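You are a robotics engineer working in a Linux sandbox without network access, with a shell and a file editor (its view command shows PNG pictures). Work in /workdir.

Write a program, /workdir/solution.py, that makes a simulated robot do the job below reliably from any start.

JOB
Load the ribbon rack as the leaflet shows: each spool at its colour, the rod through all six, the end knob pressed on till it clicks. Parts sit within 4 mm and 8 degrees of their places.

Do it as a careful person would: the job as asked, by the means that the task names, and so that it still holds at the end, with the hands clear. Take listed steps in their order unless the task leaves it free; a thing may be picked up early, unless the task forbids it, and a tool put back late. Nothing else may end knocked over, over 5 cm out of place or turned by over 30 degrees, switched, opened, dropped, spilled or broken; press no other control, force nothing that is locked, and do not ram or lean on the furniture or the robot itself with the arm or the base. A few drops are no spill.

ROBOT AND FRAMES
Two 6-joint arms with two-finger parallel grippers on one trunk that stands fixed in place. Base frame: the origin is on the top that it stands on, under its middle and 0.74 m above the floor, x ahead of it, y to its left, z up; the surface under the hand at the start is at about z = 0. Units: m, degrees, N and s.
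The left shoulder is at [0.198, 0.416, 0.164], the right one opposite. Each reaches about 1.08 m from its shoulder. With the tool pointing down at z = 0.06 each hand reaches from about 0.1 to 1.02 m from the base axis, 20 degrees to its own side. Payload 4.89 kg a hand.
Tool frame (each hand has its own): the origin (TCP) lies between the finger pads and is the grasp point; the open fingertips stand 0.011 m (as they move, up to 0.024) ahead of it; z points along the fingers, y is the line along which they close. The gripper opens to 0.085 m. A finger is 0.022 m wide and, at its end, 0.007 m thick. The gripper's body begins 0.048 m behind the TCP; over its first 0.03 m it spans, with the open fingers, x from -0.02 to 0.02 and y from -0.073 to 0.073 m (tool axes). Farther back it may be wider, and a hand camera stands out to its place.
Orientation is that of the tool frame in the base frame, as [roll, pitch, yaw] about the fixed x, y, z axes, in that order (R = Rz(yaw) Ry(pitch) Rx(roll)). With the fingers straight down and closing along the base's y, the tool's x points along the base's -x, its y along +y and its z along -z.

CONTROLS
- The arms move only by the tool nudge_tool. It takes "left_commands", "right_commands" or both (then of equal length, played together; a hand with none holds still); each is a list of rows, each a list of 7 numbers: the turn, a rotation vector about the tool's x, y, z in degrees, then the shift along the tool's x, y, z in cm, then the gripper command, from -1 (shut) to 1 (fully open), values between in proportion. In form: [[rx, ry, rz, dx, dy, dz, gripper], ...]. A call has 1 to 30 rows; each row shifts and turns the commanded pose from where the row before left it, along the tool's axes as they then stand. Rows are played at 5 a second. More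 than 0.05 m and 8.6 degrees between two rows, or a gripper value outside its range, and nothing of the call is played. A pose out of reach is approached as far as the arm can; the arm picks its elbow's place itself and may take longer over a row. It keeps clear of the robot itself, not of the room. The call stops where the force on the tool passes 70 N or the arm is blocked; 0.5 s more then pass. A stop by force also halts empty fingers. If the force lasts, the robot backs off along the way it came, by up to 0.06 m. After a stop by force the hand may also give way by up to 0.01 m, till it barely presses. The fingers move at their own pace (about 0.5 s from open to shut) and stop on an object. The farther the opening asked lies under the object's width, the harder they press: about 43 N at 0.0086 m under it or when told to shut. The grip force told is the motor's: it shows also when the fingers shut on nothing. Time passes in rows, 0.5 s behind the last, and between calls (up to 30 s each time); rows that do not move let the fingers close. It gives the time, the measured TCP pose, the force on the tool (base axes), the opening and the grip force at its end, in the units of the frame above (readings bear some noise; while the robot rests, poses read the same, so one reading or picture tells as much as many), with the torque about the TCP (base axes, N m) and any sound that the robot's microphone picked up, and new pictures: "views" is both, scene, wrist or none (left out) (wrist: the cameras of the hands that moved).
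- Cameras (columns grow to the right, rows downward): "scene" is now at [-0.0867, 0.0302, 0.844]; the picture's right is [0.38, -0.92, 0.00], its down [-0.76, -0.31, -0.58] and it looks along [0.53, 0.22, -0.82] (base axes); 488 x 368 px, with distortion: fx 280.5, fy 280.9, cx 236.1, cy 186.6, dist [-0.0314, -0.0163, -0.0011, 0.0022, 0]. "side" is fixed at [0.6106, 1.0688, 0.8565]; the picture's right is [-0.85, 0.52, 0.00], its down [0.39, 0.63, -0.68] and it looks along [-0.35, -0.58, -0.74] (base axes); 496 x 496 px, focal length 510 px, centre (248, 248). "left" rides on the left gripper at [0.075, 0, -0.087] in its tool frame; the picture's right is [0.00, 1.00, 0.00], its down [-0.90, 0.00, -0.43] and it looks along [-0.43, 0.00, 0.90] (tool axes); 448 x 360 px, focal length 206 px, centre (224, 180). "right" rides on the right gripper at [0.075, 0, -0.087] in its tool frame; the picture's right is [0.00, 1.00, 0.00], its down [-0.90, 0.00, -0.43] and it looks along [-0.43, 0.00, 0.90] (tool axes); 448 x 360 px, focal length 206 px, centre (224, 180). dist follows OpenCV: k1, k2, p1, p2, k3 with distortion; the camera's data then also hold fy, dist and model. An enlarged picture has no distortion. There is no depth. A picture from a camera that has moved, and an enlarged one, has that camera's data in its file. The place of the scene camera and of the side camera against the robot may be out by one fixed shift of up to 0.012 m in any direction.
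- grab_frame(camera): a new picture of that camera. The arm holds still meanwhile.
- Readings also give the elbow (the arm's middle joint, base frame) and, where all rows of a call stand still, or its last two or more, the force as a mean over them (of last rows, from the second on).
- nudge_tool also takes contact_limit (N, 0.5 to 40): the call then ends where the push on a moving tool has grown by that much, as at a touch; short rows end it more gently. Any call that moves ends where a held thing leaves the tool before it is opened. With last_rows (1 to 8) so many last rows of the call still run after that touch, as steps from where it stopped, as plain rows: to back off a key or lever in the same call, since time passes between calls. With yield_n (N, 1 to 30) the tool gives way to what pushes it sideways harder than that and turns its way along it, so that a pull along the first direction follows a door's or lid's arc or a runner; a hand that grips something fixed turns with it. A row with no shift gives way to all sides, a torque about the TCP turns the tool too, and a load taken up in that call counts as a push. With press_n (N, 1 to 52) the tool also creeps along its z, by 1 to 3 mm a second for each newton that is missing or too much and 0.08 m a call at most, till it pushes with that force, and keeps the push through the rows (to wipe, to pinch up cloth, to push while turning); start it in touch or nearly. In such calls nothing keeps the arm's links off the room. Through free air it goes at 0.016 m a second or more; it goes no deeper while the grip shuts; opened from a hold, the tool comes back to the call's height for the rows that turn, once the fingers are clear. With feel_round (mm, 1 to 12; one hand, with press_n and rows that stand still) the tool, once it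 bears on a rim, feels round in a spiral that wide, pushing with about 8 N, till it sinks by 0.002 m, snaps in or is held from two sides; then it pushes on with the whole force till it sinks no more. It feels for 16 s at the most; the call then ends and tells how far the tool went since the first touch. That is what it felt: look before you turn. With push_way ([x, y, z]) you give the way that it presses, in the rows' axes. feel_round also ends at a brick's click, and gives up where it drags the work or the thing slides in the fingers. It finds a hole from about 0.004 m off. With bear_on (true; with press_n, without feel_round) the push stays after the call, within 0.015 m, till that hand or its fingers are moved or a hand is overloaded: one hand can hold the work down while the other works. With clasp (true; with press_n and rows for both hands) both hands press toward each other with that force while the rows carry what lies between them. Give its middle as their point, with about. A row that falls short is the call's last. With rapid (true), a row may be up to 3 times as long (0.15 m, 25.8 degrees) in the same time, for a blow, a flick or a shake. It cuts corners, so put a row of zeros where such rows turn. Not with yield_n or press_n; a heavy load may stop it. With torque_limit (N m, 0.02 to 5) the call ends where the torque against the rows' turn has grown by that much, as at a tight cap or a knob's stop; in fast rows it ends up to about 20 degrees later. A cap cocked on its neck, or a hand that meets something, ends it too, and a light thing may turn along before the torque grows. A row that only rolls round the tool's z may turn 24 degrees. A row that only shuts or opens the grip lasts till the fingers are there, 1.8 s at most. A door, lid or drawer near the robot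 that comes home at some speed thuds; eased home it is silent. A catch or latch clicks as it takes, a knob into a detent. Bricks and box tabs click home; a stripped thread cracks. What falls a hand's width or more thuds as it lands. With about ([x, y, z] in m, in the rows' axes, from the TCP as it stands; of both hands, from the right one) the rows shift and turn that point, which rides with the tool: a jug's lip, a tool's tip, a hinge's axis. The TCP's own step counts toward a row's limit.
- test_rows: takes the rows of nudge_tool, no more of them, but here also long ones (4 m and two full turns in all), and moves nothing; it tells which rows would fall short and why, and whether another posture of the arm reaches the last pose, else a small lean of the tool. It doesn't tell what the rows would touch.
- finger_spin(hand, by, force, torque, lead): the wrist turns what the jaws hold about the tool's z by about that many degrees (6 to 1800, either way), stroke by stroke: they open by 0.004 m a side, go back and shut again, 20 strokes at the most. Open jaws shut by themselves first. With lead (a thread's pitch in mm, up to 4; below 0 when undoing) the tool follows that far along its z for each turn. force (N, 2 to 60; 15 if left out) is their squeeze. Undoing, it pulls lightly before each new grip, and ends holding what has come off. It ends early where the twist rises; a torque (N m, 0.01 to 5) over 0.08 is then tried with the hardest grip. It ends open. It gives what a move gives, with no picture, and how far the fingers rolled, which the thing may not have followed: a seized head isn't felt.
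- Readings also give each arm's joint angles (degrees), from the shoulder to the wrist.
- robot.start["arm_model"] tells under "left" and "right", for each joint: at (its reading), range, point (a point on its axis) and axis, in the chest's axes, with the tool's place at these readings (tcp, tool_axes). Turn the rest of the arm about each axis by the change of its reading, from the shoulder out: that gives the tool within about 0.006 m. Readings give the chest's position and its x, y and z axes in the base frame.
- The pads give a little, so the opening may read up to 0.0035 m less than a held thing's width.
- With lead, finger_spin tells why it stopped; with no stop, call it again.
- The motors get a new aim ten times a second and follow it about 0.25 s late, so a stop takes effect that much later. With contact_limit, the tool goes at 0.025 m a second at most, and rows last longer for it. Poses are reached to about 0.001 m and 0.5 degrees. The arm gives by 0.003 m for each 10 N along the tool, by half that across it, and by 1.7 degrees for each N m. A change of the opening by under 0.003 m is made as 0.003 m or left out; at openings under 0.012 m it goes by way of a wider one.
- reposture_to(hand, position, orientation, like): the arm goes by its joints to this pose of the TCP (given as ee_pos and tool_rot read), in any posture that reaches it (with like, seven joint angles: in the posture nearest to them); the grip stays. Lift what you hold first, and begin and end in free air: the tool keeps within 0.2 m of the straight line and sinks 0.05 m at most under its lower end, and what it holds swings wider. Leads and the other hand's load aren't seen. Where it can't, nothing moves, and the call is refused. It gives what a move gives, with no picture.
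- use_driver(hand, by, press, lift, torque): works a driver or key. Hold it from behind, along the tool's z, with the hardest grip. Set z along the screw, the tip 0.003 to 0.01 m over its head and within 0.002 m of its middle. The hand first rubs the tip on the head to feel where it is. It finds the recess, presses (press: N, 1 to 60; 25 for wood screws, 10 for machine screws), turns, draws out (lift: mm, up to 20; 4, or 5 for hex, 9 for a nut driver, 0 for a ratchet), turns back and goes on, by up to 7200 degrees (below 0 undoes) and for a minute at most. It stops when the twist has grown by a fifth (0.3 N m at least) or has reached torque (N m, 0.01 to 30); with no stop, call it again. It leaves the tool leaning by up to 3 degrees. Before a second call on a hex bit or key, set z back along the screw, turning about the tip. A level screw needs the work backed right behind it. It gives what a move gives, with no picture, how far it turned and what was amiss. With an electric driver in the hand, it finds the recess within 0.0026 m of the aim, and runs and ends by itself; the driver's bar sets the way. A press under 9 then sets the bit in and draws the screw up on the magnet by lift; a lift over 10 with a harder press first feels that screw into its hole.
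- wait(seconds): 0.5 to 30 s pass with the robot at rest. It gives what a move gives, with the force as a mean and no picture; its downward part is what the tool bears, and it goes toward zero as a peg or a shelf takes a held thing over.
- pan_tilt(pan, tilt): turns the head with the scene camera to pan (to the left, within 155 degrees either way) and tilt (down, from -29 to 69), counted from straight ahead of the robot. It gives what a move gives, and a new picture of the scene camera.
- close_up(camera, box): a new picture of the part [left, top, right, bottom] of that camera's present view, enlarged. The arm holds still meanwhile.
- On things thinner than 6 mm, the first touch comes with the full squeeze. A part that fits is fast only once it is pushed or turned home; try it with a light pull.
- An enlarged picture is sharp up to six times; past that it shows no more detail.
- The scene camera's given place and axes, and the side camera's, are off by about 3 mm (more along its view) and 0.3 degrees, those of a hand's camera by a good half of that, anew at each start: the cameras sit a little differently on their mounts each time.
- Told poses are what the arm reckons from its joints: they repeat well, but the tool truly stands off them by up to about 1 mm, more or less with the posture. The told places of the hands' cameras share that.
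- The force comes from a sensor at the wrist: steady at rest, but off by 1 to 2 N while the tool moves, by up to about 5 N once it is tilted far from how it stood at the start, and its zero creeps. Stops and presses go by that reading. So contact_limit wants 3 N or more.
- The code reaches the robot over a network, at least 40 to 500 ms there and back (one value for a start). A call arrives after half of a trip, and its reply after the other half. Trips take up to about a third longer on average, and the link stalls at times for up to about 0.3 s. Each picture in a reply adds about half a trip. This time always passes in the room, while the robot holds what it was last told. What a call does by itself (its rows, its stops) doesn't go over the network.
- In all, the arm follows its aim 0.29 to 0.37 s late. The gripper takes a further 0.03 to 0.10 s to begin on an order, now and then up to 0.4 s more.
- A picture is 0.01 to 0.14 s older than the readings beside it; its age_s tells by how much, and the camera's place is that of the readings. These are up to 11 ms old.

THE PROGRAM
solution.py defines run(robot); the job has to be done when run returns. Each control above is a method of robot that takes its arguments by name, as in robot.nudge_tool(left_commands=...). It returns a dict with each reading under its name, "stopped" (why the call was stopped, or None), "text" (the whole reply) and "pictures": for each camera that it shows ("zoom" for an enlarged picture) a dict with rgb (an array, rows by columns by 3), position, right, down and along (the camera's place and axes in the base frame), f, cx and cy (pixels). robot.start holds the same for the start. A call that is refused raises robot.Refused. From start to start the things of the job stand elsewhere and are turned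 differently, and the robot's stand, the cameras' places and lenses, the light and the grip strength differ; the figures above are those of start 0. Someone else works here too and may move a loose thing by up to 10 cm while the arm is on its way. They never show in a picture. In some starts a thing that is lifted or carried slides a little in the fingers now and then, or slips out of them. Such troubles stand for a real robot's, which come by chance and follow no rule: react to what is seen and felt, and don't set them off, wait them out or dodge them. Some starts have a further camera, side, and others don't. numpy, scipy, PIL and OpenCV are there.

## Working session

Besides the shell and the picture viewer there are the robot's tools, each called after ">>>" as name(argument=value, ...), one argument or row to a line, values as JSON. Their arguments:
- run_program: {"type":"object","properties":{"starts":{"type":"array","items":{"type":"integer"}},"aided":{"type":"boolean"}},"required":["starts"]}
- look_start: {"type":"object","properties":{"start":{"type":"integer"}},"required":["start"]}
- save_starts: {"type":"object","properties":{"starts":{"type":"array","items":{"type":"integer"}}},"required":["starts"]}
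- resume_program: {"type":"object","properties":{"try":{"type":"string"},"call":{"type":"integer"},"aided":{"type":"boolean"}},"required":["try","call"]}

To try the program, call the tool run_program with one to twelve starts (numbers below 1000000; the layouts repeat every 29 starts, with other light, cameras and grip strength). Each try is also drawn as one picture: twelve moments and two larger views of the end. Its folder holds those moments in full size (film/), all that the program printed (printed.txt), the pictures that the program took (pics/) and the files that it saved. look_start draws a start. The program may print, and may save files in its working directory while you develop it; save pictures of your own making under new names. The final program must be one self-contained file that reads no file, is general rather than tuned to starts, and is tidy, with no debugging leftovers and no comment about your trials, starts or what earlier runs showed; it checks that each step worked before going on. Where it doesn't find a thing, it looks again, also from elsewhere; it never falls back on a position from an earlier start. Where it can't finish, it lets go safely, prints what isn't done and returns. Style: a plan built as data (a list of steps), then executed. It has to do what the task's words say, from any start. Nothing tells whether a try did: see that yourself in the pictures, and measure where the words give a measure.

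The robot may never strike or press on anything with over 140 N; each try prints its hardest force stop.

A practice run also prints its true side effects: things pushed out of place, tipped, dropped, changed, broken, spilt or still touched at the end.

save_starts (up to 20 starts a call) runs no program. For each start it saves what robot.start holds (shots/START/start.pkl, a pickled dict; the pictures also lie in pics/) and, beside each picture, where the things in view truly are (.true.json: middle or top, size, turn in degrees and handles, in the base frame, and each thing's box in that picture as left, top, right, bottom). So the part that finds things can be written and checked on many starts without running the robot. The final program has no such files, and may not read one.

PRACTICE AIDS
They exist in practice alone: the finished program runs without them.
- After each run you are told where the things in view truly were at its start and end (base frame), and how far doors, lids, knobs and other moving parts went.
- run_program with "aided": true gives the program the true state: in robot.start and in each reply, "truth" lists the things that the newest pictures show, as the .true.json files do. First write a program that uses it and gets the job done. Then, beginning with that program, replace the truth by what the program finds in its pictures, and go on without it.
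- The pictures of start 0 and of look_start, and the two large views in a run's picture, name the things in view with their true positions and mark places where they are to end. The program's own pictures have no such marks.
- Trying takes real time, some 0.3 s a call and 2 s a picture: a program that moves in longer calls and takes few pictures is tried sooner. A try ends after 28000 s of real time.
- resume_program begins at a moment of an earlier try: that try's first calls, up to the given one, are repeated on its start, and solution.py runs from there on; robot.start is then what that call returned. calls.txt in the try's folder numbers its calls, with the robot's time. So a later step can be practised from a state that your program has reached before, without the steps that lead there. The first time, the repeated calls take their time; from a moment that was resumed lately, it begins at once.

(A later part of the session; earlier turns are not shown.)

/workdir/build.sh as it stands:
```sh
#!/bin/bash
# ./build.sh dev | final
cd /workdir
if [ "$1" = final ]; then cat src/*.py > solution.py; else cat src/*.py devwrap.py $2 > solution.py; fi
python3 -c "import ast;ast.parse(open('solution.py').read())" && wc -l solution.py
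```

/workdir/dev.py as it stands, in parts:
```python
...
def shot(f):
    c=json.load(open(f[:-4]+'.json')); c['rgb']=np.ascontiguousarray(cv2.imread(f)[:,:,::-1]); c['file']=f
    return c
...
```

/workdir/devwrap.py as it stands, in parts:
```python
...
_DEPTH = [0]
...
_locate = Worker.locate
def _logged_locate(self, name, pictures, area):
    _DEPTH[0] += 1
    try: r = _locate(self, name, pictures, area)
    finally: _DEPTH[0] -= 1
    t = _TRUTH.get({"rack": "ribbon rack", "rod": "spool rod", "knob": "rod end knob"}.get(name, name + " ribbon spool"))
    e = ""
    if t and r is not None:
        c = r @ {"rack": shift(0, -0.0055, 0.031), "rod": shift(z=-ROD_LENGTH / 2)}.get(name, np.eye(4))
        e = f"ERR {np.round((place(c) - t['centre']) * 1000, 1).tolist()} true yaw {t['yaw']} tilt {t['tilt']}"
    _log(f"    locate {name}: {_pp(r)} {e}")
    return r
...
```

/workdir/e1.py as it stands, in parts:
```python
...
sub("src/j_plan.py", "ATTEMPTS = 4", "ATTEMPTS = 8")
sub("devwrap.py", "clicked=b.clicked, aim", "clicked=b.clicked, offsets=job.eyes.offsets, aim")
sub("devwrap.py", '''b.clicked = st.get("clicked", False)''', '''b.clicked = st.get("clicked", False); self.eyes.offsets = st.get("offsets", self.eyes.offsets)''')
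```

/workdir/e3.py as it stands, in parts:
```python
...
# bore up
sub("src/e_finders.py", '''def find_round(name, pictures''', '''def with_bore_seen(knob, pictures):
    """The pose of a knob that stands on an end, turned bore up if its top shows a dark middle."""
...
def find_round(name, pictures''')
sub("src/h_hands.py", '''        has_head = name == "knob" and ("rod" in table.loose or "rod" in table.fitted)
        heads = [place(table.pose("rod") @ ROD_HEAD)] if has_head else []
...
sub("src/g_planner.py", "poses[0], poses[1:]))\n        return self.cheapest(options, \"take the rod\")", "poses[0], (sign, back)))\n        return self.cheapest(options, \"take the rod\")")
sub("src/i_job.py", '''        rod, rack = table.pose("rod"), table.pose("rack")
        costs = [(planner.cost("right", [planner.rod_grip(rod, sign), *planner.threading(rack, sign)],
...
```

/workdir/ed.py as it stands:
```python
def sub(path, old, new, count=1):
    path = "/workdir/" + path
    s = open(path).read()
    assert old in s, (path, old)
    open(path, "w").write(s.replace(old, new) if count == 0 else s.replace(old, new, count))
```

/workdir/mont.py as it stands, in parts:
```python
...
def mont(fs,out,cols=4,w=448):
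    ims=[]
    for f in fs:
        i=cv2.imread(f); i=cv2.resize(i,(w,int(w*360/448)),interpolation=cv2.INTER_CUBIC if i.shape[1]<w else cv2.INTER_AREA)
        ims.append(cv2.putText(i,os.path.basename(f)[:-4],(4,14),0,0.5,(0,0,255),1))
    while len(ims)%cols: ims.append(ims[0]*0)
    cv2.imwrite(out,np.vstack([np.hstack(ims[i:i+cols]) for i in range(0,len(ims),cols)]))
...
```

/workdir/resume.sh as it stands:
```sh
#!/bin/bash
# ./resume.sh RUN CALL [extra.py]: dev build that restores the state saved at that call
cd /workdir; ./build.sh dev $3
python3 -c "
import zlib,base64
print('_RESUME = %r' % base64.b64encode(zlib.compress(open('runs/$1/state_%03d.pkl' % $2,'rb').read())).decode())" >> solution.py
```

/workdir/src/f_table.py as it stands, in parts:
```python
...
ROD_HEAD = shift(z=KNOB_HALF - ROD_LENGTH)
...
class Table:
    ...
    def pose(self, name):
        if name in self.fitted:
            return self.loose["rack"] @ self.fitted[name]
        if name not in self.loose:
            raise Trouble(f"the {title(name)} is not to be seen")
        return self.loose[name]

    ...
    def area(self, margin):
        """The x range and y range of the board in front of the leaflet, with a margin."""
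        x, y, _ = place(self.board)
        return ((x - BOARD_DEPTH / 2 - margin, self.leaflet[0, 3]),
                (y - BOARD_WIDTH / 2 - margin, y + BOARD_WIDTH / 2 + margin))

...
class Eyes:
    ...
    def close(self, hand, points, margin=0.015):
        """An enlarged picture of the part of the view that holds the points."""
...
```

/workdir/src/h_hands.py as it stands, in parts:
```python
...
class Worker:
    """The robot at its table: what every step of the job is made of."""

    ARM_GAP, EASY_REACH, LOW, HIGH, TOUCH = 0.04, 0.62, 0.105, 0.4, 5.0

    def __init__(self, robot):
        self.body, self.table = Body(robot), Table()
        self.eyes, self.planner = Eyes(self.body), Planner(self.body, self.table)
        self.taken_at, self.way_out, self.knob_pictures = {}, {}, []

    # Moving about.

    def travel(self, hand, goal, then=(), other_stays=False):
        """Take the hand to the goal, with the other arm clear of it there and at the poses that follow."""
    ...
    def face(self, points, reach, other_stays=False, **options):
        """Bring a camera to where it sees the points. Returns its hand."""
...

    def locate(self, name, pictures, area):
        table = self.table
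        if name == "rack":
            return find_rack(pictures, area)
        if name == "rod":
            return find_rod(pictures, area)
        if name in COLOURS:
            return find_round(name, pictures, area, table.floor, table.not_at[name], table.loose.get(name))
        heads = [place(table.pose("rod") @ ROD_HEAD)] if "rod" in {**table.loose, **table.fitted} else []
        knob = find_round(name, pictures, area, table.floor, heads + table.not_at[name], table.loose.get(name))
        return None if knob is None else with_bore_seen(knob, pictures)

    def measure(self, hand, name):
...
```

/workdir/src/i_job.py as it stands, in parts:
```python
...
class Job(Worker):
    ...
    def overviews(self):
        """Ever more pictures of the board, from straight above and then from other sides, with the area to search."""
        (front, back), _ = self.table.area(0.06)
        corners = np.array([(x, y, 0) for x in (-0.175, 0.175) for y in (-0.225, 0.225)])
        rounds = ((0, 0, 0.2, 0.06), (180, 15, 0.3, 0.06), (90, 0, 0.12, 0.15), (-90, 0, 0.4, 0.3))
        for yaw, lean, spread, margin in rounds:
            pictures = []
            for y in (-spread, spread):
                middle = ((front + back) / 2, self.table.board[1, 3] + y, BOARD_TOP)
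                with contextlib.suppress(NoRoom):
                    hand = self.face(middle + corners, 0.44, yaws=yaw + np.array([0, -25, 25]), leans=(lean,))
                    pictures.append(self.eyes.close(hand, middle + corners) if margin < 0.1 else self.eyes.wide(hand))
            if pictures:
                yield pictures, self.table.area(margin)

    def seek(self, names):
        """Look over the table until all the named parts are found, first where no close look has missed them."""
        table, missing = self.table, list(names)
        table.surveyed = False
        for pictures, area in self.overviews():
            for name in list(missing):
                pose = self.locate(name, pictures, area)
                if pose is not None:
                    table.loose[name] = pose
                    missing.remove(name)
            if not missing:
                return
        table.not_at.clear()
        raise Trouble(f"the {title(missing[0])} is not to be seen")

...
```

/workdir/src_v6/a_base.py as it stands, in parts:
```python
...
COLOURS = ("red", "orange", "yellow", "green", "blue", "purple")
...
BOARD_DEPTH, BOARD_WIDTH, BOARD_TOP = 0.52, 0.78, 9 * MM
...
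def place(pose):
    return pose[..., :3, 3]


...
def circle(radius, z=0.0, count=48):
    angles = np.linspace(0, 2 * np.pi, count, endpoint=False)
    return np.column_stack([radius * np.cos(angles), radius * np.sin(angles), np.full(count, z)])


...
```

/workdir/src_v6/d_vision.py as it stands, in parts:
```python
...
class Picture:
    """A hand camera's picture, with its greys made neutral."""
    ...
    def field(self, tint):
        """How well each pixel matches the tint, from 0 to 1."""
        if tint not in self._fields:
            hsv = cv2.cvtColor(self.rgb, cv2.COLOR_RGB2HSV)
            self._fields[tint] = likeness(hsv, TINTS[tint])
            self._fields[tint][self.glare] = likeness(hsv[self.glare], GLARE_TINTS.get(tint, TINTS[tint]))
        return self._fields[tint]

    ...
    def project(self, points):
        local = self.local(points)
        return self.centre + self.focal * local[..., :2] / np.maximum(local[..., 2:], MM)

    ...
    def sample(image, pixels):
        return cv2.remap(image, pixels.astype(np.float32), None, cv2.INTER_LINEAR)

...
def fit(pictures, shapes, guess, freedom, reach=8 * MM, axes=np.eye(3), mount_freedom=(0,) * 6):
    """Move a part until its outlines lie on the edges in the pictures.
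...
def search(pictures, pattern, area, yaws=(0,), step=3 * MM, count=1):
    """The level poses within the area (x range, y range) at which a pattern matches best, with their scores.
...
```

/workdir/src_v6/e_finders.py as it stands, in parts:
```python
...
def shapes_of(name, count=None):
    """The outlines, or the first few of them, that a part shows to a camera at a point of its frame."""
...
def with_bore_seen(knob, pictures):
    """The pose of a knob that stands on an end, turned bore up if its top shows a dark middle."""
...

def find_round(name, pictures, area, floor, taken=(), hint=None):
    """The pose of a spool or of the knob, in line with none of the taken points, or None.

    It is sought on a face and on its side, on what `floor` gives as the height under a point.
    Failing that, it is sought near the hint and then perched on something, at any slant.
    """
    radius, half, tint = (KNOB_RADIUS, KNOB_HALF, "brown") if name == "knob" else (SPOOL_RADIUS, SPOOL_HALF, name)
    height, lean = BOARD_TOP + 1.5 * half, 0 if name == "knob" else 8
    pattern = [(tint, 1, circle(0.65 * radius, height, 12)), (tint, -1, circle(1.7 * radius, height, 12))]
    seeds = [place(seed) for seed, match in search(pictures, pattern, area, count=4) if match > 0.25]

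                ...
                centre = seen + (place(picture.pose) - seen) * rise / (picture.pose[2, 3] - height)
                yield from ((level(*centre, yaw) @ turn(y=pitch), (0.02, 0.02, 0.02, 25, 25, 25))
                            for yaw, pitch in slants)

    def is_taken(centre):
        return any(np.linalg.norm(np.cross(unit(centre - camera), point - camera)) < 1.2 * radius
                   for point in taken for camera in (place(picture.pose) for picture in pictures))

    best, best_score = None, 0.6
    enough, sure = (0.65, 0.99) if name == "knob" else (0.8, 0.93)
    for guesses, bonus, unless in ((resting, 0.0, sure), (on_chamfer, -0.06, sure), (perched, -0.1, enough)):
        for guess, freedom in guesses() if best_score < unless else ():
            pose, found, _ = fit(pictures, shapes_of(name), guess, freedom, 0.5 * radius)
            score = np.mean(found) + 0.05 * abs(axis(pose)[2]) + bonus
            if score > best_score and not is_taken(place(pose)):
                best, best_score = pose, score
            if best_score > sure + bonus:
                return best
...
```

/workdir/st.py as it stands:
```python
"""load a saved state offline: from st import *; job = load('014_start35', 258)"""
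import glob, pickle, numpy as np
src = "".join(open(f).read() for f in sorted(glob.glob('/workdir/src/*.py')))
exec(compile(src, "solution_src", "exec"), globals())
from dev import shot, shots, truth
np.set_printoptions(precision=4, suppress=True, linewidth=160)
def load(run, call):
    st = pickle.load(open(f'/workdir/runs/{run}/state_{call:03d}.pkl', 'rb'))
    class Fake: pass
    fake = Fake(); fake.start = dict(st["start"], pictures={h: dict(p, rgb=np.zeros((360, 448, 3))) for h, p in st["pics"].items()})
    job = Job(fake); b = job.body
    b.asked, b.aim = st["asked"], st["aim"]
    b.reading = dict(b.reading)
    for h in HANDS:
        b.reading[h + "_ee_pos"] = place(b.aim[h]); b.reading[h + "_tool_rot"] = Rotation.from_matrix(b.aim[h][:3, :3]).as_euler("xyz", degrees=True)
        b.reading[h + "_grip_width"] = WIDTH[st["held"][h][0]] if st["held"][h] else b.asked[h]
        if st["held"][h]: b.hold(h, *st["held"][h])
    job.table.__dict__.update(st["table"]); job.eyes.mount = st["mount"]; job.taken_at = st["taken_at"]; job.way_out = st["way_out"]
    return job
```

```bash
cd /workdir && grep -E "locate knob|TROUBLE|BARRED|grab_frame" runs/055_start1/log.txt | cut -c1-130
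```

```text
    locate knob: None 
  #608 t=None grab_frame {'camera': 'left'}   
    locate knob: None 
!! TROUBLE the knob is not where it was
    locate knob: None 
    locate knob: None 
  #645 t=None grab_frame {'camera': 'right'}   
  #648 t=None grab_frame {'camera': 'right'}   
    locate knob: None 
  #652 t=None grab_frame {'camera': 'right'}   
  #656 t=None grab_frame {'camera': 'left'}   
    locate knob: [265.3, -828.4, 12.7] z[0.707, 0.017, 0.707] yaw 1.4 
    locate knob: None 
  #665 t=None grab_frame {'camera': 'right'}   
    locate knob: None 
!! TROUBLE the knob is not where it was
    locate knob: None 
    locate knob: None 
  #702 t=None grab_frame {'camera': 'right'}   
  #705 t=None grab_frame {'camera': 'right'}   
    locate knob: None 
  #709 t=None grab_frame {'camera': 'right'}   
  #712 t=None grab_frame {'camera': 'left'}   
    locate knob: [335.0, -774.0, 11.0] z[1.0, -0.018, 0.0] yaw -1.0 
    locate knob: None 
  #721 t=None grab_frame {'camera': 'right'}   
    locate knob: [219.1, -723.6, 11.0] z[0.0, -0.0, -1.0] yaw 0.0 
    locate knob: None 
  #727 t=None grab_frame {'camera': 'right'}   
    locate knob: None 
!! TROUBLE the knob is not where it was
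    locate knob: None 
    locate knob: None 
  #764 t=None grab_frame {'camera': 'right'}   
  #767 t=None grab_frame {'camera': 'right'}   
    locate knob: None 
  #771 t=None grab_frame {'camera': 'right'}   
  #774 t=None grab_frame {'camera': 'left'}   
    locate knob: [349.7, -783.7, 11.0] z[-0.699, -0.715, 0.0] yaw -134.4 
    locate knob: None 
  #783 t=None grab_frame {'camera': 'right'}   
    locate knob: None 
!! TROUBLE the knob is not where it was
    locate knob: None 
    locate knob: None 
  #820 t=None grab_frame {'camera': 'right'}   
  #823 t=None grab_frame {'camera': 'right'}   
    locate knob: None 
  #827 t=None grab_frame {'camera': 'right'}   
  #830 t=None grab_frame {'camera': 'left'}   
    locate knob: None 
!! TROUBLE the knob is not to be seen
    locate knob: None 
    locate knob: None 
  #865 t=None grab_frame {'camera': 'right'}   
  #868 t=None grab_frame {'camera': 'right'}   
    locate knob: [314.6, -167.6, 20.0] z[0.714, 0.7, 0.0] yaw 44.5 
    locate knob: None 
  #877 t=None grab_frame {'camera': 'left'}   
    locate knob: [313.5, -170.1, 20.0] z[0.0, -0.0, -1.0] yaw 0.0 
    locate knob: None 
  #881 t=None grab_frame {'camera': 'left'}   
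    locate knob: [312.4, -159.9, 20.0] z[0.0, -0.0, -1.0] yaw 0.0 
!! TROUBLE no hand has room to stand the knob on its rim
    locate knob: None 
  #885 t=None grab_frame {'camera': 'left'}   
    locate knob: [313.5, -160.1, 20.0] z[-0.039, 0.999, 0.0] yaw 92.3 
    locate knob: None 
  #889 t=None grab_frame {'camera': 'left'}   
    locate knob: [313.2, -159.8, 20.0] z[-0.074, 0.997, 0.0] yaw 94.2 
!! TROUBLE no hand has room to stand the knob on its rim
!! TROUBLE no hand has room to take the knob
    locate knob: None 
    locate knob: None 
  #926 t=None grab_frame {'camera': 'right'}   
  #929 t=None grab_frame {'camera': 'right'}   
    locate knob: [313.3, -159.8, 20.0] z[0.71, 0.704, 0.0] yaw 44.8 
    locate knob: None 
  #938 t=None grab_frame {'camera': 'left'}   
    locate knob: [313.2, -159.8, 20.0] z[-0.057, 0.998, 0.0] yaw 93.3 
    locate knob: None 
  #942 t=None grab_frame {'camera': 'left'}   
    locate knob: [313.0, -160.0, 20.0] z[-0.061, 0.998, 0.0] yaw 93.5 
!! TROUBLE no hand has room to stand the knob on its rim
    locate knob: None 
  #946 t=None grab_frame {'camera': 'left'}   
    locate knob: [313.0, -159.4, 20.0] z[-0.087, 0.996, 0.0] yaw 95.0 
!! TROUBLE no hand has room to stand the knob on its rim
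!! TROUBLE no hand has room to take the knob
    locate knob: None 
    locate knob: None 
  #983 t=None grab_frame {'camera': 'right'}   
  #986 t=None grab_frame {'camera': 'right'}   
    locate knob: [315.0, -168.2, 20.0] z[0.716, 0.698, 0.0] yaw 44.3 
    locate knob: None 
  #995 t=None grab_frame {'camera': 'left'}   
    locate knob: [314.0, -160.8, 20.0] z[0.0, -0.0, -1.0] yaw 0.0 
    locate knob: None 
  #999 t=None grab_frame {'camera': 'left'}   
    locate knob: [312.5, -159.1, 20.0] z[-0.037, 0.999, 0.0] yaw 92.1 
    locate knob: None 
  #1003 t=None grab_frame {'camera': 'left'}   
    locate knob: [312.4, -160.1, 20.0] z[0.0, -0.0, -1.0] yaw 0.0 
!! TROUBLE the knob does not stay in place
    locate knob: None 
    locate knob: None 
  #1040 t=None grab_frame {'camera': 'right'}   
  #1043 t=None grab_frame {'camera': 'right'}   
    locate knob: [314.9, -166.1, 20.0] z[0.71, 0.705, 0.0] yaw 44.8 
    locate knob: None 
  #1052 t=None grab_frame {'camera': 'left'}   
    locate knob: [312.0, -159.8, 20.0] z[0.0, -0.0, -1.0] yaw 0.0 
    locate knob: None 
  #1056 t=None grab_frame {'camera': 'left'}   
    locate knob: [313.6, -160.0, 20.0] z[-0.109, 0.994, 0.0] yaw 96.3 
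    locate knob: None 
  #1060 t=None grab_frame {'camera': 'left'}   
    locate knob: [312.3, -159.6, 20.0] z[-0.05, 0.999, 0.0] yaw 92.9 
!! TROUBLE no hand has room to stand the knob on its rim
    locate knob: None 
  #1064 t=None grab_frame {'camera': 'left'}   
    locate knob: [312.2, -160.3, 20.0] z[0.0, -0.0, -1.0] yaw 0.0 
    locate knob: None 
  #1068 t=None grab_frame {'camera': 'left'}   
    locate knob: [312.4, -160.1, 20.0] z[0.0, -0.0, -1.0] yaw 0.0 
!! TROUBLE no hand has room to stand the knob on its rim
!! TROUBLE no hand has room to take the knob
```

```bash
cd /workdir && ls runs/055_start1/pics/*_right.png runs/055_start1/pics/*_left.png | head -12; sed -n '/^def search/,/^def /p' src/d_vision.py; sed -n '/^def fit/,$p' src/d_vision.py; python3 - <<'E'
import glob,os
from mont import mont
fs=[f for f in sorted(glob.glob('/workdir/runs/055_start1/pics/*.png'), key=lambda f:int(os.path.basename(f).split('_')[0])) if 'zoom' not in f and not os.path.basename(f).startswith('000')]
print(fs[:6]); mont(fs[1:5],'v/a.png',2,672)
E
```

```text
runs/055_start1/pics/1000_left.png
runs/055_start1/pics/1004_left.png
runs/055_start1/pics/1008_left.png
runs/055_start1/pics/1046_right.png
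runs/055_start1/pics/1049_right.png
runs/055_start1/pics/1058_left.png
runs/055_start1/pics/1062_left.png
runs/055_start1/pics/1066_left.png
runs/055_start1/pics/1104_right.png
runs/055_start1/pics/1107_right.png
runs/055_start1/pics/1116_left.png
runs/055_start1/pics/1120_left.png
def search(pictures, pattern, area, yaws=(0,), step=3 * MM, count=1):
    """The level poses within the area (x range, y range) at which a pattern matches best, with their scores.

    A pattern is a list of (tint, weight, points); the z of its points is their height in the base frame.
    """
    margin = math.ceil(max(np.hypot(*points[:, :2].T).max() for _, _, points in pattern) / step) + 1
    xs, ys = (low + step * np.arange(-margin, round((high - low) / step) + margin + 1) for low, high in area)
    grid = np.stack(np.meshgrid(xs, ys, indexing="ij"), -1)
    maps = []
    for tint, _, points in pattern:
        plane = np.dstack([grid, np.full(grid.shape[:2], points[0, 2])])
        layers = [picture.sample(picture.field(tint), picture.project(plane)) for picture in pictures]
        maps.append(cv2.blur(np.max(layers, 0), (2, 2)))
    rows, columns = len(xs) - 2 * margin, len(ys) - 2 * margin
    best, best_yaw = np.full((rows, columns), -9.0), np.zeros((rows, columns))
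    for yaw in yaws:
        score = np.zeros((rows, columns), np.float32)
        for layer, (_, weight, points) in zip(maps, pattern):
            for i, j, _ in margin + np.round(apply(turn(z=yaw), points) / step).astype(int):
                score += np.float32(weight / len(points)) * layer[i:i + rows, j:j + columns]
        best_yaw[score > best] = yaw
        best = np.maximum(best, score)
    matches = []
    for _ in range(count):
        i, j = np.unravel_index(np.argmax(best), best.shape)
        matches.append((level(xs[i + margin], ys[j + margin], 0, best_yaw[i, j]), best[i, j]))
        cv2.circle(best, (int(j), int(i)), round(0.025 / step), -9.0, -1)
    return matches
def fit(pictures, shapes, guess, freedom, reach=8 * MM, axes=np.eye(3), mount_freedom=(0,) * 6):
    """Move a part until its outlines lie on the edges in the pictures.

    `shapes` gives the part's outlines as (tint, sign, convex cloud) for a camera at a point of its frame.
    `freedom` holds the spreads of three shifts and three turns along `axes`; `mount_freedom` those of the
    camera on its mount. Returns the pose, each outline's share that was found and the mount's correction.
    """
    spread = np.concatenate([np.multiply(f, [1, 1, 1] + [math.pi / 180] * 3) for f in (freedom, mount_freedom)])
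    state, pose, mount = np.zeros(12), guess, np.eye(4)
    for wide in (reach, reach, reach / 2, reach / 4, MM, MM):
        rows, misses, weights, found = [], [], [], []
        for picture in map(copy.copy, pictures):
            picture.pose = picture.pose @ mount
            for tint, sign, cloud in shapes(apply(inverse(pose), place(picture.pose))):
                points, pixels, normals = picture.outline(apply(pose, cloud))
                seen = picture.shows(pixels, 3)
                if seen.mean() < 0.25:
                    continue
                local, normals = picture.local(points[seen]), normals[seen]
                scale = picture.focal / local[:, 2].mean()
                miss, clarity = picture.edges(tint, sign, pixels[seen], normals, max(2, round(wide * scale)))
                pull = np.column_stack([normals, -(normals * local[:, :2]).sum(1) / local[:, 2]])
                pull *= picture.focal / local[:, 2:]
                push = pull @ picture.pose[:3, :3].T
                rows.append(np.hstack([push @ axes, np.cross(points[seen] - place(pose), push) @ axes,
                                       -pull, -np.cross(local, pull)]) * spread)
                misses.append(miss)
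                weights.append(np.column_stack([clarity ** 2, np.full(len(miss), max(0.6, wide * scale / 3))]))
                found.append(np.sum(ramp(clarity, 0.1, 0.4) * (np.abs(miss) < max(1.5, 0.8 * MM * scale))) / len(seen))
        if not rows:
            return guess, [0.0], mount
        rows, misses, (trust, tolerance) = np.vstack(rows), np.concatenate(misses), np.vstack(weights).T
        step = np.zeros(12)
        for _ in range(6):
            weight = 0.25 * trust / (1 + ((rows @ step - misses) / tolerance) ** 2)
            step = np.linalg.solve(rows.T * weight @ rows + np.eye(12), rows.T * weight @ misses - state)
        state += step
        move, swing, slip, tip = (state * spread).reshape(4, 3)
        pose = turn(*np.degrees(axes @ swing)) @ guess
        pose[:3, 3] = place(guess) + axes @ move
        mount = shift(*slip) @ turn(*np.degrees(tip))
    return pose, found, mount


def search(pictures, pattern, area, yaws=(0,), step=3 * MM, count=1):
    """The level poses within the area (x range, y range) at which a pattern matches best, with their scores.

    A pattern is a list of (tint, weight, points); the z of its points is their height in the base frame.
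    """
    margin = math.ceil(max(np.hypot(*points[:, :2].T).max() for _, _, points in pattern) / step) + 1
    xs, ys = (low + step * np.arange(-margin, round((high - low) / step) + margin + 1) for low, high in area)
    grid = np.stack(np.meshgrid(xs, ys, indexing="ij"), -1)
    maps = []
    for tint, _, points in pattern:
        plane = np.dstack([grid, np.full(grid.shape[:2], points[0, 2])])
        layers = [picture.sample(picture.field(tint), picture.project(plane)) for picture in pictures]
        maps.append(cv2.blur(np.max(layers, 0), (2, 2)))
    rows, columns = len(xs) - 2 * margin, len(ys) - 2 * margin
    best, best_yaw = np.full((rows, columns), -9.0), np.zeros((rows, columns))
    for yaw in yaws:
        score = np.zeros((rows, columns), np.float32)
        for layer, (_, weight, points) in zip(maps, pattern):
            for i, j, _ in margin + np.round(apply(turn(z=yaw), points) / step).astype(int):
                score += np.float32(weight / len(points)) * layer[i:i + rows, j:j + columns]
        best_yaw[score > best] = yaw
        best = np.maximum(best, score)
    matches = []
    for _ in range(count):
        i, j = np.unravel_index(np.argmax(best), best.shape)
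        matches.append((level(xs[i + margin], ys[j + margin], 0, best_yaw[i, j]), best[i, j]))
        cv2.circle(best, (int(j), int(i)), round(0.025 / step), -9.0, -1)
    return matches
['/workdir/runs/055_start1/pics/652_right.png', '/workdir/runs/055_start1/pics/662_left.png', '/workdir/runs/055_start1/pics/700_right.png', '/workdir/runs/055_start1/pics/703_right.png', '/workdir/runs/055_start1/pics/708_right.png', '/workdir/runs/055_start1/pics/712_left.png']
```

View /workdir/v/a.png

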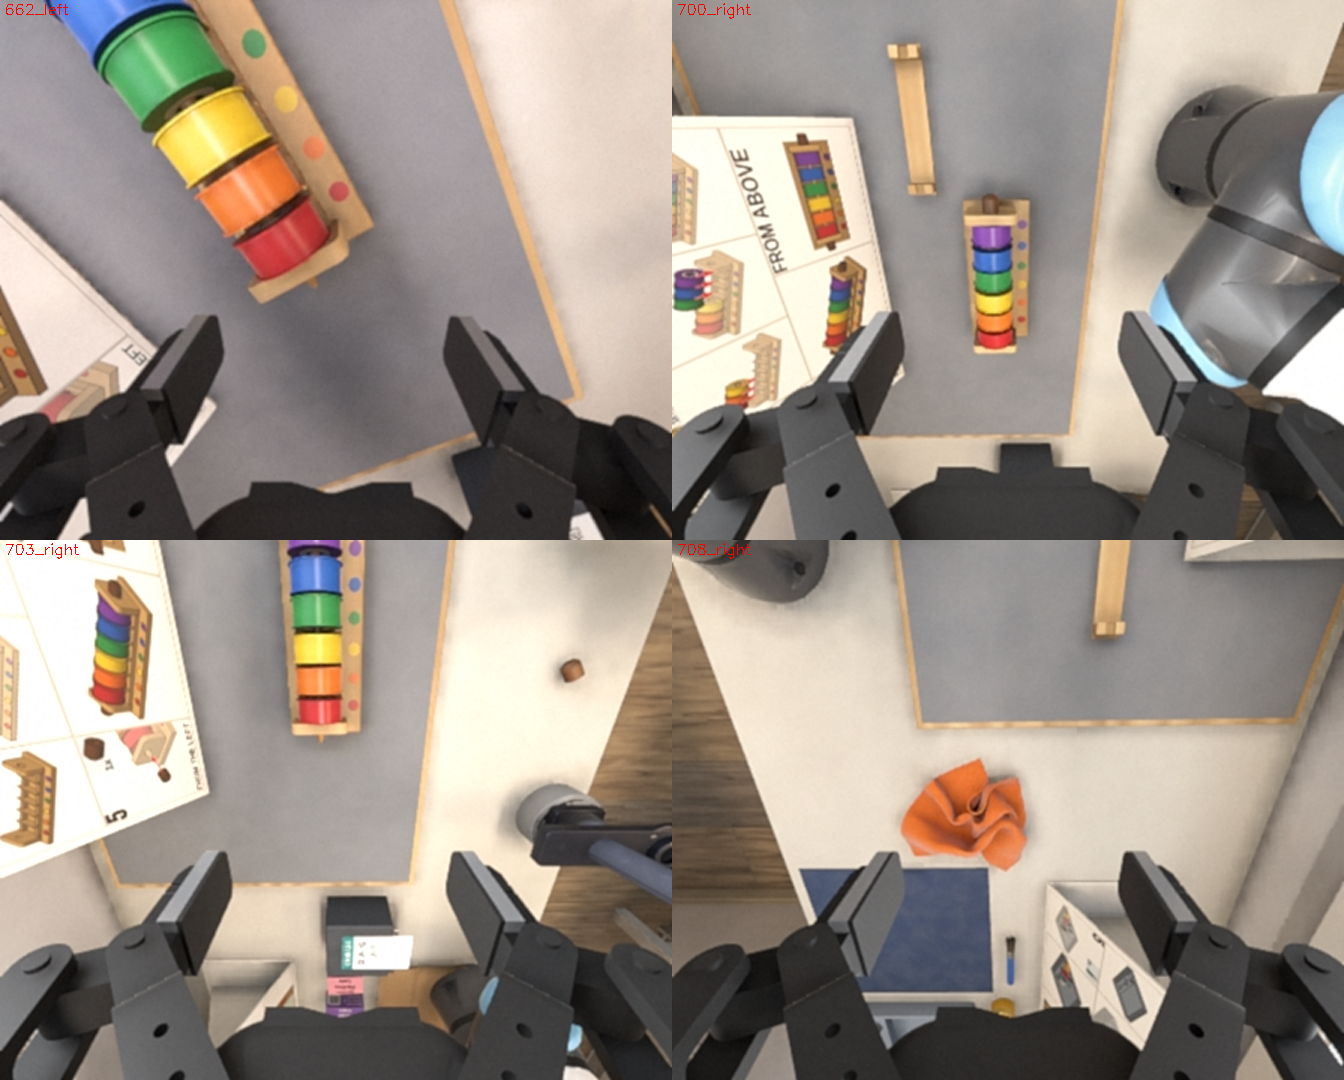

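```bash
cd /workdir && sed -n 1,200p dev.py | head -40; sed -n '/^class Picture/,/def project/p' src/d_vision.py; grep -n '"brown"' -B2 -A6 src/d_vision.py | head -60
```

```text
"""offline helpers (development only)"""
import json,glob,pickle,os,numpy as np,cv2
def truth(start):
    out={}
    for f in sorted(glob.glob(f'shots/{start%29}/pics/*.true.json')):
        d=json.load(open(f))
        for t in (d if isinstance(d,list) else d.get('things',d)): out[t['name']]=t
    return out
def shot(f):
    c=json.load(open(f[:-4]+'.json')); c['rgb']=np.ascontiguousarray(cv2.imread(f)[:,:,::-1]); c['file']=f
    return c
def shots(run,pat='*'):
    r=sorted(glob.glob('runs/*'+run))[-1]
    return [shot(f) for f in sorted(glob.glob(r+'/pics/'+pat+'.png')) if not os.path.basename(f).startswith('000')]
class Picture:
    """A hand camera's picture, with its greys made neutral."""

    def __init__(self, shot, mount, cast):
        self.pose = frame(shot["position"], shot["along"], shot["right"]) @ mount
        self.focal, self.centre = shot["f"], np.array([shot["cx"], shot["cy"]]) - 0.5
        rgb = cv2.GaussianBlur(np.asarray(shot["rgb"], np.float32), (0, 0), 0.7)
        balanced, clipped = rgb / grey_of(rgb, cast), ramp(rgb, 246, 253)
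        self.rgb = balanced + clipped * (balanced.max(-1, keepdims=True) - balanced)
        self.glare, self._fields = clipped[..., 0] > 0.3, {}

    def field(self, tint):
        """How well each pixel matches the tint, from 0 to 1."""
        if tint not in self._fields:
            hsv = cv2.cvtColor(self.rgb, cv2.COLOR_RGB2HSV)
            self._fields[tint] = likeness(hsv, TINTS[tint])
            self._fields[tint][self.glare] = likeness(hsv[self.glare], GLARE_TINTS.get(tint, TINTS[tint]))
        return self._fields[tint]

    def against_wood(self, point):
        """A copy in which the wood's brightness is 1, and which is dark from the point's row down."""
        picture = copy.copy(self)
        picture.rgb, picture._fields = self.rgb.copy(), {}
        picture.rgb /= np.average(self.rgb.max(-1), weights=self.field("wood") + 1e-6)
        picture.rgb[max(0, int(self.project(point)[1])):] = 0.2
        return picture

    def local(self, points):
        return (points - place(self.pose)) @ self.pose[:3, :3]

    def project(self, points):
```

```bash
cd /workdir && grep -n "TINTS = " -A16 src/*.py | cut -c1-150 | head -40; cat > /tmp/w.py <<'E'
from st import *
import os, time
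job = load('054_start1', 598); st = pickle.load(open('/workdir/runs/054_start1/state_598.pkl','rb')); table = job.table
fs=[f for f in sorted(glob.glob('/workdir/runs/055_start1/pics/*.png'), key=lambda f:int(os.path.basename(f).split('_')[0])) if 'zoom' not in f and not os.path.basename(f).startswith('000')]
_fit = fit
for f in fs[2:12]:
    hand = f.split('_')[-1][:-4]; s = shot(f); s = {k: (np.array(v) if isinstance(v, list) else v) for k, v in s.items()}
    pic = Picture(s, st["mount"][hand], st["cast"][hand]); taken = [place(table.pose("rod") @ ROD_HEAD)]
    out = []; t0 = time.time()
    for _ in range(3):
        p = find_round("knob", [pic], table.area(0.32), table.floor, taken)
        if p is None: break
        sc = np.mean(fit([pic], shapes_of("knob"), p, (0.001,0.001,0,0,0,1), 0.005)[1]); taken.append(place(p))
        ring = pic.sample(pic.field("brown"), pic.project(place(p) + circle(0.019))[None]).mean(); core = pic.sample(pic.field("brown"), pic.project(place(p) + circle(0.006))[None]).mean()
        out.append((np.round(place(p)*1000).tolist(), round(sc,2), round(float(core),2), round(float(ring),2)))
    print(os.path.basename(f), out, round(time.time()-t0,1))
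E
PYTHONPATH=.:/tmp:$PYTHONPATH python3 /tmp/w.py
```

```text
src/a_base.py:25:TINTS = {
src/a_base.py-26-    "red": ((340, 370), (0.35, 2), (0.08, 9)), "orange": ((11, 29), (0.53, 2), (0.15, 9)),
src/a_base.py-27-    "yellow": ((40, 72), (0.33, 2), (0.15, 9)), "green": ((90, 170), (0.2, 2), (0.08, 9)),
src/a_base.py-28-    "blue": ((195, 243), (0.28, 2), (0.08, 9)), "purple": ((252, 320), (0.2, 2), (0.08, 9)),
src/a_base.py-29-    "wood": ((27, 44), (0.24, 2), (0.33, 9)), "brown": ((4, 27), (0.24, 0.76), (0.06, 1.3)),
src/a_base.py-30-    "paper": ((-90, 450), (-1, 0.2), (1.25, 9)), "dark": ((-90, 450), (-1, 2), (0.001, 0.65))}
src/a_base.py-31-
src/a_base.py-32-# Where a picture's red is overexposed, the warm tints look yellower and paler.
src/a_base.py:33:GLARE_TINTS = {"orange": ((11, 48), (0.47, 2), (0.15, 9)), "yellow": ((48, 80), (0.33, 2), (0.15, 9)),
src/a_base.py-34-               "wood": ((27, 64), (0.2, 2), (0.33, 9))}
src/a_base.py-35-
src/a_base.py-36-# The board's red, green and blue against those of the room's other greys.
src/a_base.py-37-BOARD_BLUISHNESS = np.array([0.97, 1.0, 1.05])
src/a_base.py-38-
src/a_base.py-39-# The work board and the leaflet that leans on it.
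src/a_base.py-40-BOARD_DEPTH, BOARD_WIDTH, BOARD_TOP = 0.52, 0.78, 9 * MM
src/a_base.py-41-LEAFLET_WIDTH, LEAFLET_LENGTH, LEAFLET_SLOPE = 0.42, 0.30, 63
src/a_base.py-42-
src/a_base.py-43-# The rack's frame lies on the board under the rod's middle; x runs from red to purple.
src/a_base.py-44-SLOT_X = {colour: (i - 2.5) * 32.2 * MM for i, colour in enumerate(COLOURS)}
src/a_base.py-45-DOT_Y, DOT_Z, DOT_RADIUS = -42 * MM, 11.6 * MM, 6.9 * MM
src/a_base.py-46-PLATE_INNER, PLATE_OUTER, PLATE_TOP, PLATE_HALF_WIDTH = 95 * MM, 107 * MM, 62 * MM, 33 * MM
src/a_base.py-47-HOLE_Z, SEAT_Z, DIVIDER_TOP, RAIL_HALF_WIDTH = 44.3 * MM, 41.6 * MM, 30 * MM, 27 * MM
src/a_base.py-48-
src/a_base.py-49-# Round parts have z as their axis. The knob's z points out of its bore, the rod's out of its tip.
700_right.png [([314.0, -168.0, 20.0], np.float32(0.74), 0.57, 0.07), ([379.0, -127.0, 20.0], np.float32(0.68), 0.48, 0.07), ([330.0, -128.0, 20.0], np.float32(0.59), 0.41, 0.08)] 0.9
703_right.png [([36.0, -209.0, 11.0], np.float32(1.0), 0.84, 0.0)] 0.6
708_right.png [([265.0, -830.0, 13.0], np.float32(0.87), 0.91, 0.37), ([346.0, -784.0, 11.0], np.float32(0.71), 0.8, 0.37), ([224.0, -816.0, 11.0], np.float32(0.71), 1.0, 0.43)] 0.6
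712_left.png [([369.0, -231.0, 20.0], np.float32(0.75), 0.02, 0.41), ([309.0, -160.0, 22.0], np.float32(0.63), 0.37, 0.04)] 1.4
721_right.png [] 0.8
759_right.png [([317.0, -166.0, 22.0], np.float32(0.77), 0.6, 0.07), ([378.0, -125.0, 20.0], np.float32(0.57), 0.43, 0.08), ([329.0, -128.0, 20.0], np.float32(0.57), 0.4, 0.08)] 1.3
762_right.png [([35.0, -208.0, 11.0], np.float32(0.99), 0.89, 0.0)] 0.6
766_right.png [([285.0, -761.0, 11.0], np.float32(0.88), 0.99, 0.47), ([262.0, -829.0, 13.0], np.float32(0.87), 0.96, 0.38), ([339.0, -777.0, 11.0], np.float32(0.76), 0.89, 0.46)] 0.6
769_left.png [([377.0, -239.0, 20.0], np.float32(0.76), 0.59, 0.17)] 0.6
778_right.png [([218.0, -724.0, 11.0], np.float32(0.57), 0.98, 0.45)] 0.8
```

```bash
cd /workdir && python3 - <<'E'
from ed import sub
sub("src/e_finders.py", '''def find_round(name, pictures, area, floor, taken=(), hint=None):
    """The pose of a spool or of the knob, in line with none of the taken points, or None.
''', '''def find_round(name, pictures, area, floor, taken, hint, least):
    """The pose of a spool or of the knob that scores over `least`, in line with none of the taken points, or None.
''')
sub("src/e_finders.py", "    best, best_score = None, 0.6\n    enough", "    best, best_score = None, least\n    enough")
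sub("src/h_hands.py", '''    def locate(self, name, pictures, area):
''', '''    def locate(self, name, pictures, area, least=FAIR_MATCH):
''')
sub("src/h_hands.py", '''        if name in COLOURS:
            return find_round(name, pictures, area, table.floor, table.not_at[name], table.loose.get(name))
        heads = [place(table.pose("rod") @ ROD_HEAD)] if "rod" in {**table.loose, **table.fitted} else []
        knob = find_round(name, pictures, area, table.floor, heads + table.not_at[name], table.loose.get(name))
        return None if knob is None else with_bore_seen(knob, pictures)
''', '''        taken = list(table.not_at[name])
        if name == "knob" and "rod" in {**table.loose, **table.fitted}:
            taken.append(place(table.pose("rod") @ ROD_HEAD))
        pose = find_round(name, pictures, area, table.floor, taken, table.loose.get(name), least)
        return with_bore_seen(pose, pictures) if name == "knob" and pose is not None else pose
''')
sub("src/h_hands.py", '''    ARM_GAP, EASY_REACH, LOW, HIGH, TOUCH = 0.04, 0.62, 0.105, 0.4, 5.0
''', '''    ARM_GAP, EASY_REACH, LOW, HIGH, TOUCH = 0.04, 0.62, 0.105, 0.4, 5.0
    FAIR_MATCH, CLOSE_MATCH = 0.6, 0.92
''')
sub("src/i_job.py", '''        """Ever more pictures of the board, from straight above and then from other sides, with the area to search."""
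        (front, back), _ = self.table.area(0.06)
        corners = np.array([(x, y, 0) for x in (-0.175, 0.175) for y in (-0.225, 0.225)])
        rounds = ((0, 0, 0.2, 0.06), (180, 15, 0.3, 0.06), (90, 0, 0.12, 0.15), (-90, 0, 0.4, 0.3))
        for yaw, lean, spread, margin in rounds:
            pictures = []
            for y in (-spread, spread):
                middle = ((front + back) / 2, self.table.board[1, 3] + y, BOARD_TOP)
                with contextlib.suppress(NoRoom):
                    hand = self.face(middle + corners, 0.44, yaws=yaw + np.array([0, -25, 25]), leans=(lean,))
                    pictures.append(self.eyes.close(hand, middle + corners) if margin < 0.1 else self.eyes.wide(hand))
            if pictures:
                yield pictures, self.table.area(margin)
''', '''        """Ever more pictures, with the area to search in them and the match to ask for.

        First come the board's halves from two sides, then wide pictures of the table around it.
        """
        board, around_it, wide = self.table.area(0.06), self.table.area(0.32), []
        corners = np.array([(x, y, 0) for x in (-0.175, 0.175) for y in (-0.225, 0.225)])

        def stands(yaw, lean, spread):
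            for y in (-spread, spread):
                points = corners + (np.mean(board[0]), np.mean(board[1]) + y, BOARD_TOP)
                with contextlib.suppress(NoRoom):
                    yield self.face(points, 0.44, yaws=yaw + np.array([0, -25, 25]), leans=(lean,)), points

        for view in ((0, 0, 0.2), (180, 15, 0.3)):
            pictures = [self.eyes.close(hand, points) for hand, points in stands(*view)]
            if pictures:
                yield pictures, board, self.FAIR_MATCH
        for hand, _ in itertools.chain(stands(90, 0, 0.12), stands(-90, 0, 0.4), stands(-90, 0, 0.12)):
            wide.append(self.eyes.wide(hand))
            yield wide[-1:], around_it, self.CLOSE_MATCH
        yield from (([picture], around_it, self.FAIR_MATCH) for picture in wide)
''')
sub("src/i_job.py", '''        for pictures, area in self.overviews():
            for name in list(missing):
                pose = self.locate(name, pictures, area)
''', '''        for pictures, area, least in self.overviews():
            for name in list(missing):
                pose = self.locate(name, pictures, area, least)
''')
sub("devwrap.py", '''def _logged_locate(self, name, pictures, area):
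    _DEPTH[0] += 1
    try: r = _locate(self, name, pictures, area)''', '''def _logged_locate(self, name, pictures, area, *a):
    _DEPTH[0] += 1
    try: r = _locate(self, name, pictures, area, *a)''')
E
awk 'length>120' src/*.py; grep -n "find_round" src/*.py; sed -n '/^def find_rack/,/^def find_round/p' src/e_finders.py; ./resume.sh 054_start1 560 2>/dev/null || ls runs/054_start1/state_5[56]*
```

```text
src/e_finders.py:113:def find_round(name, pictures, area, floor, taken, hint, least):
src/h_hands.py:120:        pose = find_round(name, pictures, area, table.floor, taken, table.loose.get(name), least)
def find_rack(pictures, area):
    """The rack's pose, told by its six dots, or None."""
    pattern = []
    for colour in COLOURS:
        dot = [SLOT_X[colour], DOT_Y, BOARD_TOP + DOT_Z]
        pattern += [(colour, 1, circle(3 * MM, 0, 3) + dot), (colour, -1, circle(0.014, 0, 4) + dot)]
    (guess, score), = search(pictures, pattern, area, np.arange(-180, 180, 3))
    if score < 2:
        return None
    pose, found, _ = fit(pictures, shapes_of("rack"), raised(guess, BOARD_TOP), (0.01, 0.01, 0, 0, 0, 5), 5 * MM)
    return pose if np.sum(np.greater(found, 0.6)) >= 3 else None


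def find_rod(pictures, area):
    """The pose of the rod on its rest, on the board or aslant on something, or None."""
    height = BOARD_TOP + 0.016
    head = [KNOB_HALF - ROD_LENGTH / 2, 0, height]
    shaft = line((0.035 - ROD_LENGTH / 2, 0, height), (ROD_LENGTH / 2 - 0.012, 0, height), 12)
    beside = np.vstack([shaft + [0, s * 0.03, 0] for s in (-1, 1)])
    pattern = [("brown", 1, circle(6 * MM, 0, 6) + head), ("wood", 1, shaft), ("wood", -0.5, beside)]
    (middle, score), = search(pictures, pattern, area, np.arange(-180, 180, 2))
    if score < 1.1:
        return None
    best, best_score = None, 0.35
    for tip, slope, sink, tip_over in ((REST_AXIS_Z, 0, 2 * MM, 0), (ROD_RADIUS, 1.5, 2 * MM, 0), (0.02, 0, 0.015, 8)):
        guess = middle @ shift(ROD_LENGTH / 2, 0, BOARD_TOP + tip) @ turn(y=90 + slope)
        pose, found, _ = fit(pictures, shapes_of("rod"), guess, (0.01, 0.01, sink, 0, tip_over, 3), axes=middle[:3, :3])
        if np.mean(found) > best_score:
            best, best_score = pose, np.mean(found) + 0.1
    return best


def find_on_axis(name, pictures, poses, rack):
    """The pose of the knob, or of the rod told by its head, among poses along the rack's axis, or None."""
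    best, best_score = None, 0.45
    for guess in poses:
        pose, found, _ = fit(pictures, shapes_of(name, 1), guess, (8 * MM, 2 * MM, MM, 0, 0, 0), axes=rack[:3, :3])
        if np.mean(found) > best_score:
            best, best_score = pose, np.mean(found)
    return best


def with_bore_seen(knob, pictures):
    """The pose of a knob that stands on an end, turned bore up if its top shows a dark middle."""
    if abs(axis(knob)[2]) < 0.9:
        return knob
    top = place(knob) + KNOB_HALF * UP
    middle, ring = (sum(picture.sample(picture.rgb, picture.project(top + circle(radius))[None]).sum()
                        for picture in pictures if picture.shows(picture.project(top)))
                    for radius in (3.5 * MM, 8.5 * MM))
    return knob @ turn(x=180) if (middle < 0.75 * ring) != (axis(knob)[2] > 0) else knob


def find_round(name, pictures, area, floor, taken, hint, least):
2211 solution.py
```

>>> resume_program(
  try="054_start1",
  call=560,
)

```text
start 1: the program ran to its end; ended at 827 s after 6 calls; force stops 0; side effects: none; picture: runs/056_start1/film.png
truly, at the start (base frame, m): ribbon rack middle [0.311, -0.166, 0.04], turned -14.0 degrees; red ribbon spool middle [0.188, -0.589, 0.018], turned -24.0 degrees; orange ribbon spool middle [0.371, -0.031, 0.022], turned -89.0 degrees; yellow ribbon spool middle [0.198, -0.483, 0.021], turned 0.0 degrees; green ribbon spool middle [0.212, 0.09, 0.022], turned -73.0 degrees; blue ribbon spool middle [0.383, 0.052, 0.022], turned -117.0 degrees; purple ribbon spool middle [0.204, -0.034, 0.022], turned -121.0 degrees; spool rod middle [0.451, -0.453, 0.03], turned -179.0 degrees; rod end knob middle [0.463, -0.003, 0.02], turned -45.0 degrees; ribbon rack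 leaflet middle [0.622, -0.249, 0.142], turned -89.0 degrees; grey work board middle [0.463, -0.25, 0.005], turned -89.0 degrees; rod rest middle [0.45, -0.45, 0.02], turned -89.0 degrees; label feeder middle [0.293, 0.225, 0.038], turned -90.0 degrees; storage label middle [0.267, 0.225, 0.075], turned -90.0 degrees
truly, at the end (base frame, m): ribbon rack middle [0.35, -0.245, 0.04], turned -89.0 degrees; red ribbon spool middle [0.354, -0.163, 0.051], turned 1.0 degrees; orange ribbon spool middle [0.355, -0.196, 0.051], turned 1.0 degrees; yellow ribbon spool middle [0.355, -0.227, 0.051], turned 1.0 degrees; green ribbon spool middle [0.356, -0.261, 0.051], turned -179.0 degrees; blue ribbon spool middle [0.356, -0.291, 0.051], turned -179.0 degrees; purple ribbon spool middle [0.356, -0.326, 0.051], turned -179.0 degrees; spool rod middle [0.355, -0.248, 0.053], turned -179.0 degrees; rod end knob middle [0.037, -0.206, 0.011], turned -144.0 degrees; storage label middle [0.267, 0.225, 0.075], turned -90.0 degrees; label feeder middle [0.293, 0.225, 0.038], turned -90.0 degrees; polishing cloth middle [0.285, -0.785, 0.019], its own corners [[0.327, -0.887, 0.002], [0.292, -0.767, 0.001], [0.291, -0.686, 0.001], [0.172, -0.856, 0.001]], 35% lying open
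Not done: the knob has not clicked onto the rod.
```

```bash
cd /workdir && ls runs/054_start1/state_56*; grep -n "(call 565" runs/054_start1/log.txt; ./resume.sh 054_start1 565
```

```text
runs/054_start1/state_560.pkl
runs/054_start1/state_565.pkl
670:== find the board (call 565, cpu 25)
671:== find the rack (call 565, cpu 25)
2211 solution.py
```

>>> resume_program(
  try="054_start1",
  call=565,
)

```text
start 1: the program ran to its end; ended at 958 s after 94 calls; force stops 0; side effects: none; picture: runs/057_start1/film.png
truly, at the start (base frame, m): ribbon rack middle [0.311, -0.166, 0.04], turned -14.0 degrees; red ribbon spool middle [0.188, -0.589, 0.018], turned -24.0 degrees; orange ribbon spool middle [0.371, -0.031, 0.022], turned -89.0 degrees; yellow ribbon spool middle [0.198, -0.483, 0.021], turned 0.0 degrees; green ribbon spool middle [0.212, 0.09, 0.022], turned -73.0 degrees; blue ribbon spool middle [0.383, 0.052, 0.022], turned -117.0 degrees; purple ribbon spool middle [0.204, -0.034, 0.022], turned -121.0 degrees; spool rod middle [0.451, -0.453, 0.03], turned -179.0 degrees; rod end knob middle [0.463, -0.003, 0.02], turned -45.0 degrees; ribbon rack leaflet middle [0.622, -0.249, 0.142], turned -89.0 degrees; grey work board middle [0.463, -0.25, 0.005], turned -89.0 degrees; rod rest middle [0.45, -0.45, 0.02], turned -89.0 degrees; label feeder middle [0.293, 0.225, 0.038], turned -90.0 degrees; storage label middle [0.267, 0.225, 0.075], turned -90.0 degrees
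truly, at the end (base frame, m): ribbon rack middle [0.35, -0.244, 0.04], turned -89.0 degrees; red ribbon spool middle [0.355, -0.163, 0.051], turned 1.0 degrees; orange ribbon spool middle [0.355, -0.196, 0.051], turned 1.0 degrees; yellow ribbon spool middle [0.355, -0.227, 0.051], turned 1.0 degrees; green ribbon spool middle [0.356, -0.26, 0.051], turned -179.0 degrees; blue ribbon spool middle [0.356, -0.291, 0.051], turned -179.0 degrees; purple ribbon spool middle [0.357, -0.324, 0.051], turned -179.0 degrees; spool rod middle [0.356, -0.248, 0.053], turned -179.0 degrees; rod end knob middle [0.354, -0.126, 0.053], turned 1.0 degrees; storage label middle [0.267, 0.225, 0.075], turned -90.0 degrees; label feeder middle [0.293, 0.225, 0.038], turned -90.0 degrees; grey work board middle [0.463, -0.25, 0.005], turned -89.0 degrees; ribbon rack leaflet middle [0.622, -0.249, 0.142], turned -89.0 degrees; washing soda box middle [0.317, 0.365, 0.018], turned 3.0 degrees
The rack is loaded and the knob has clicked.
```

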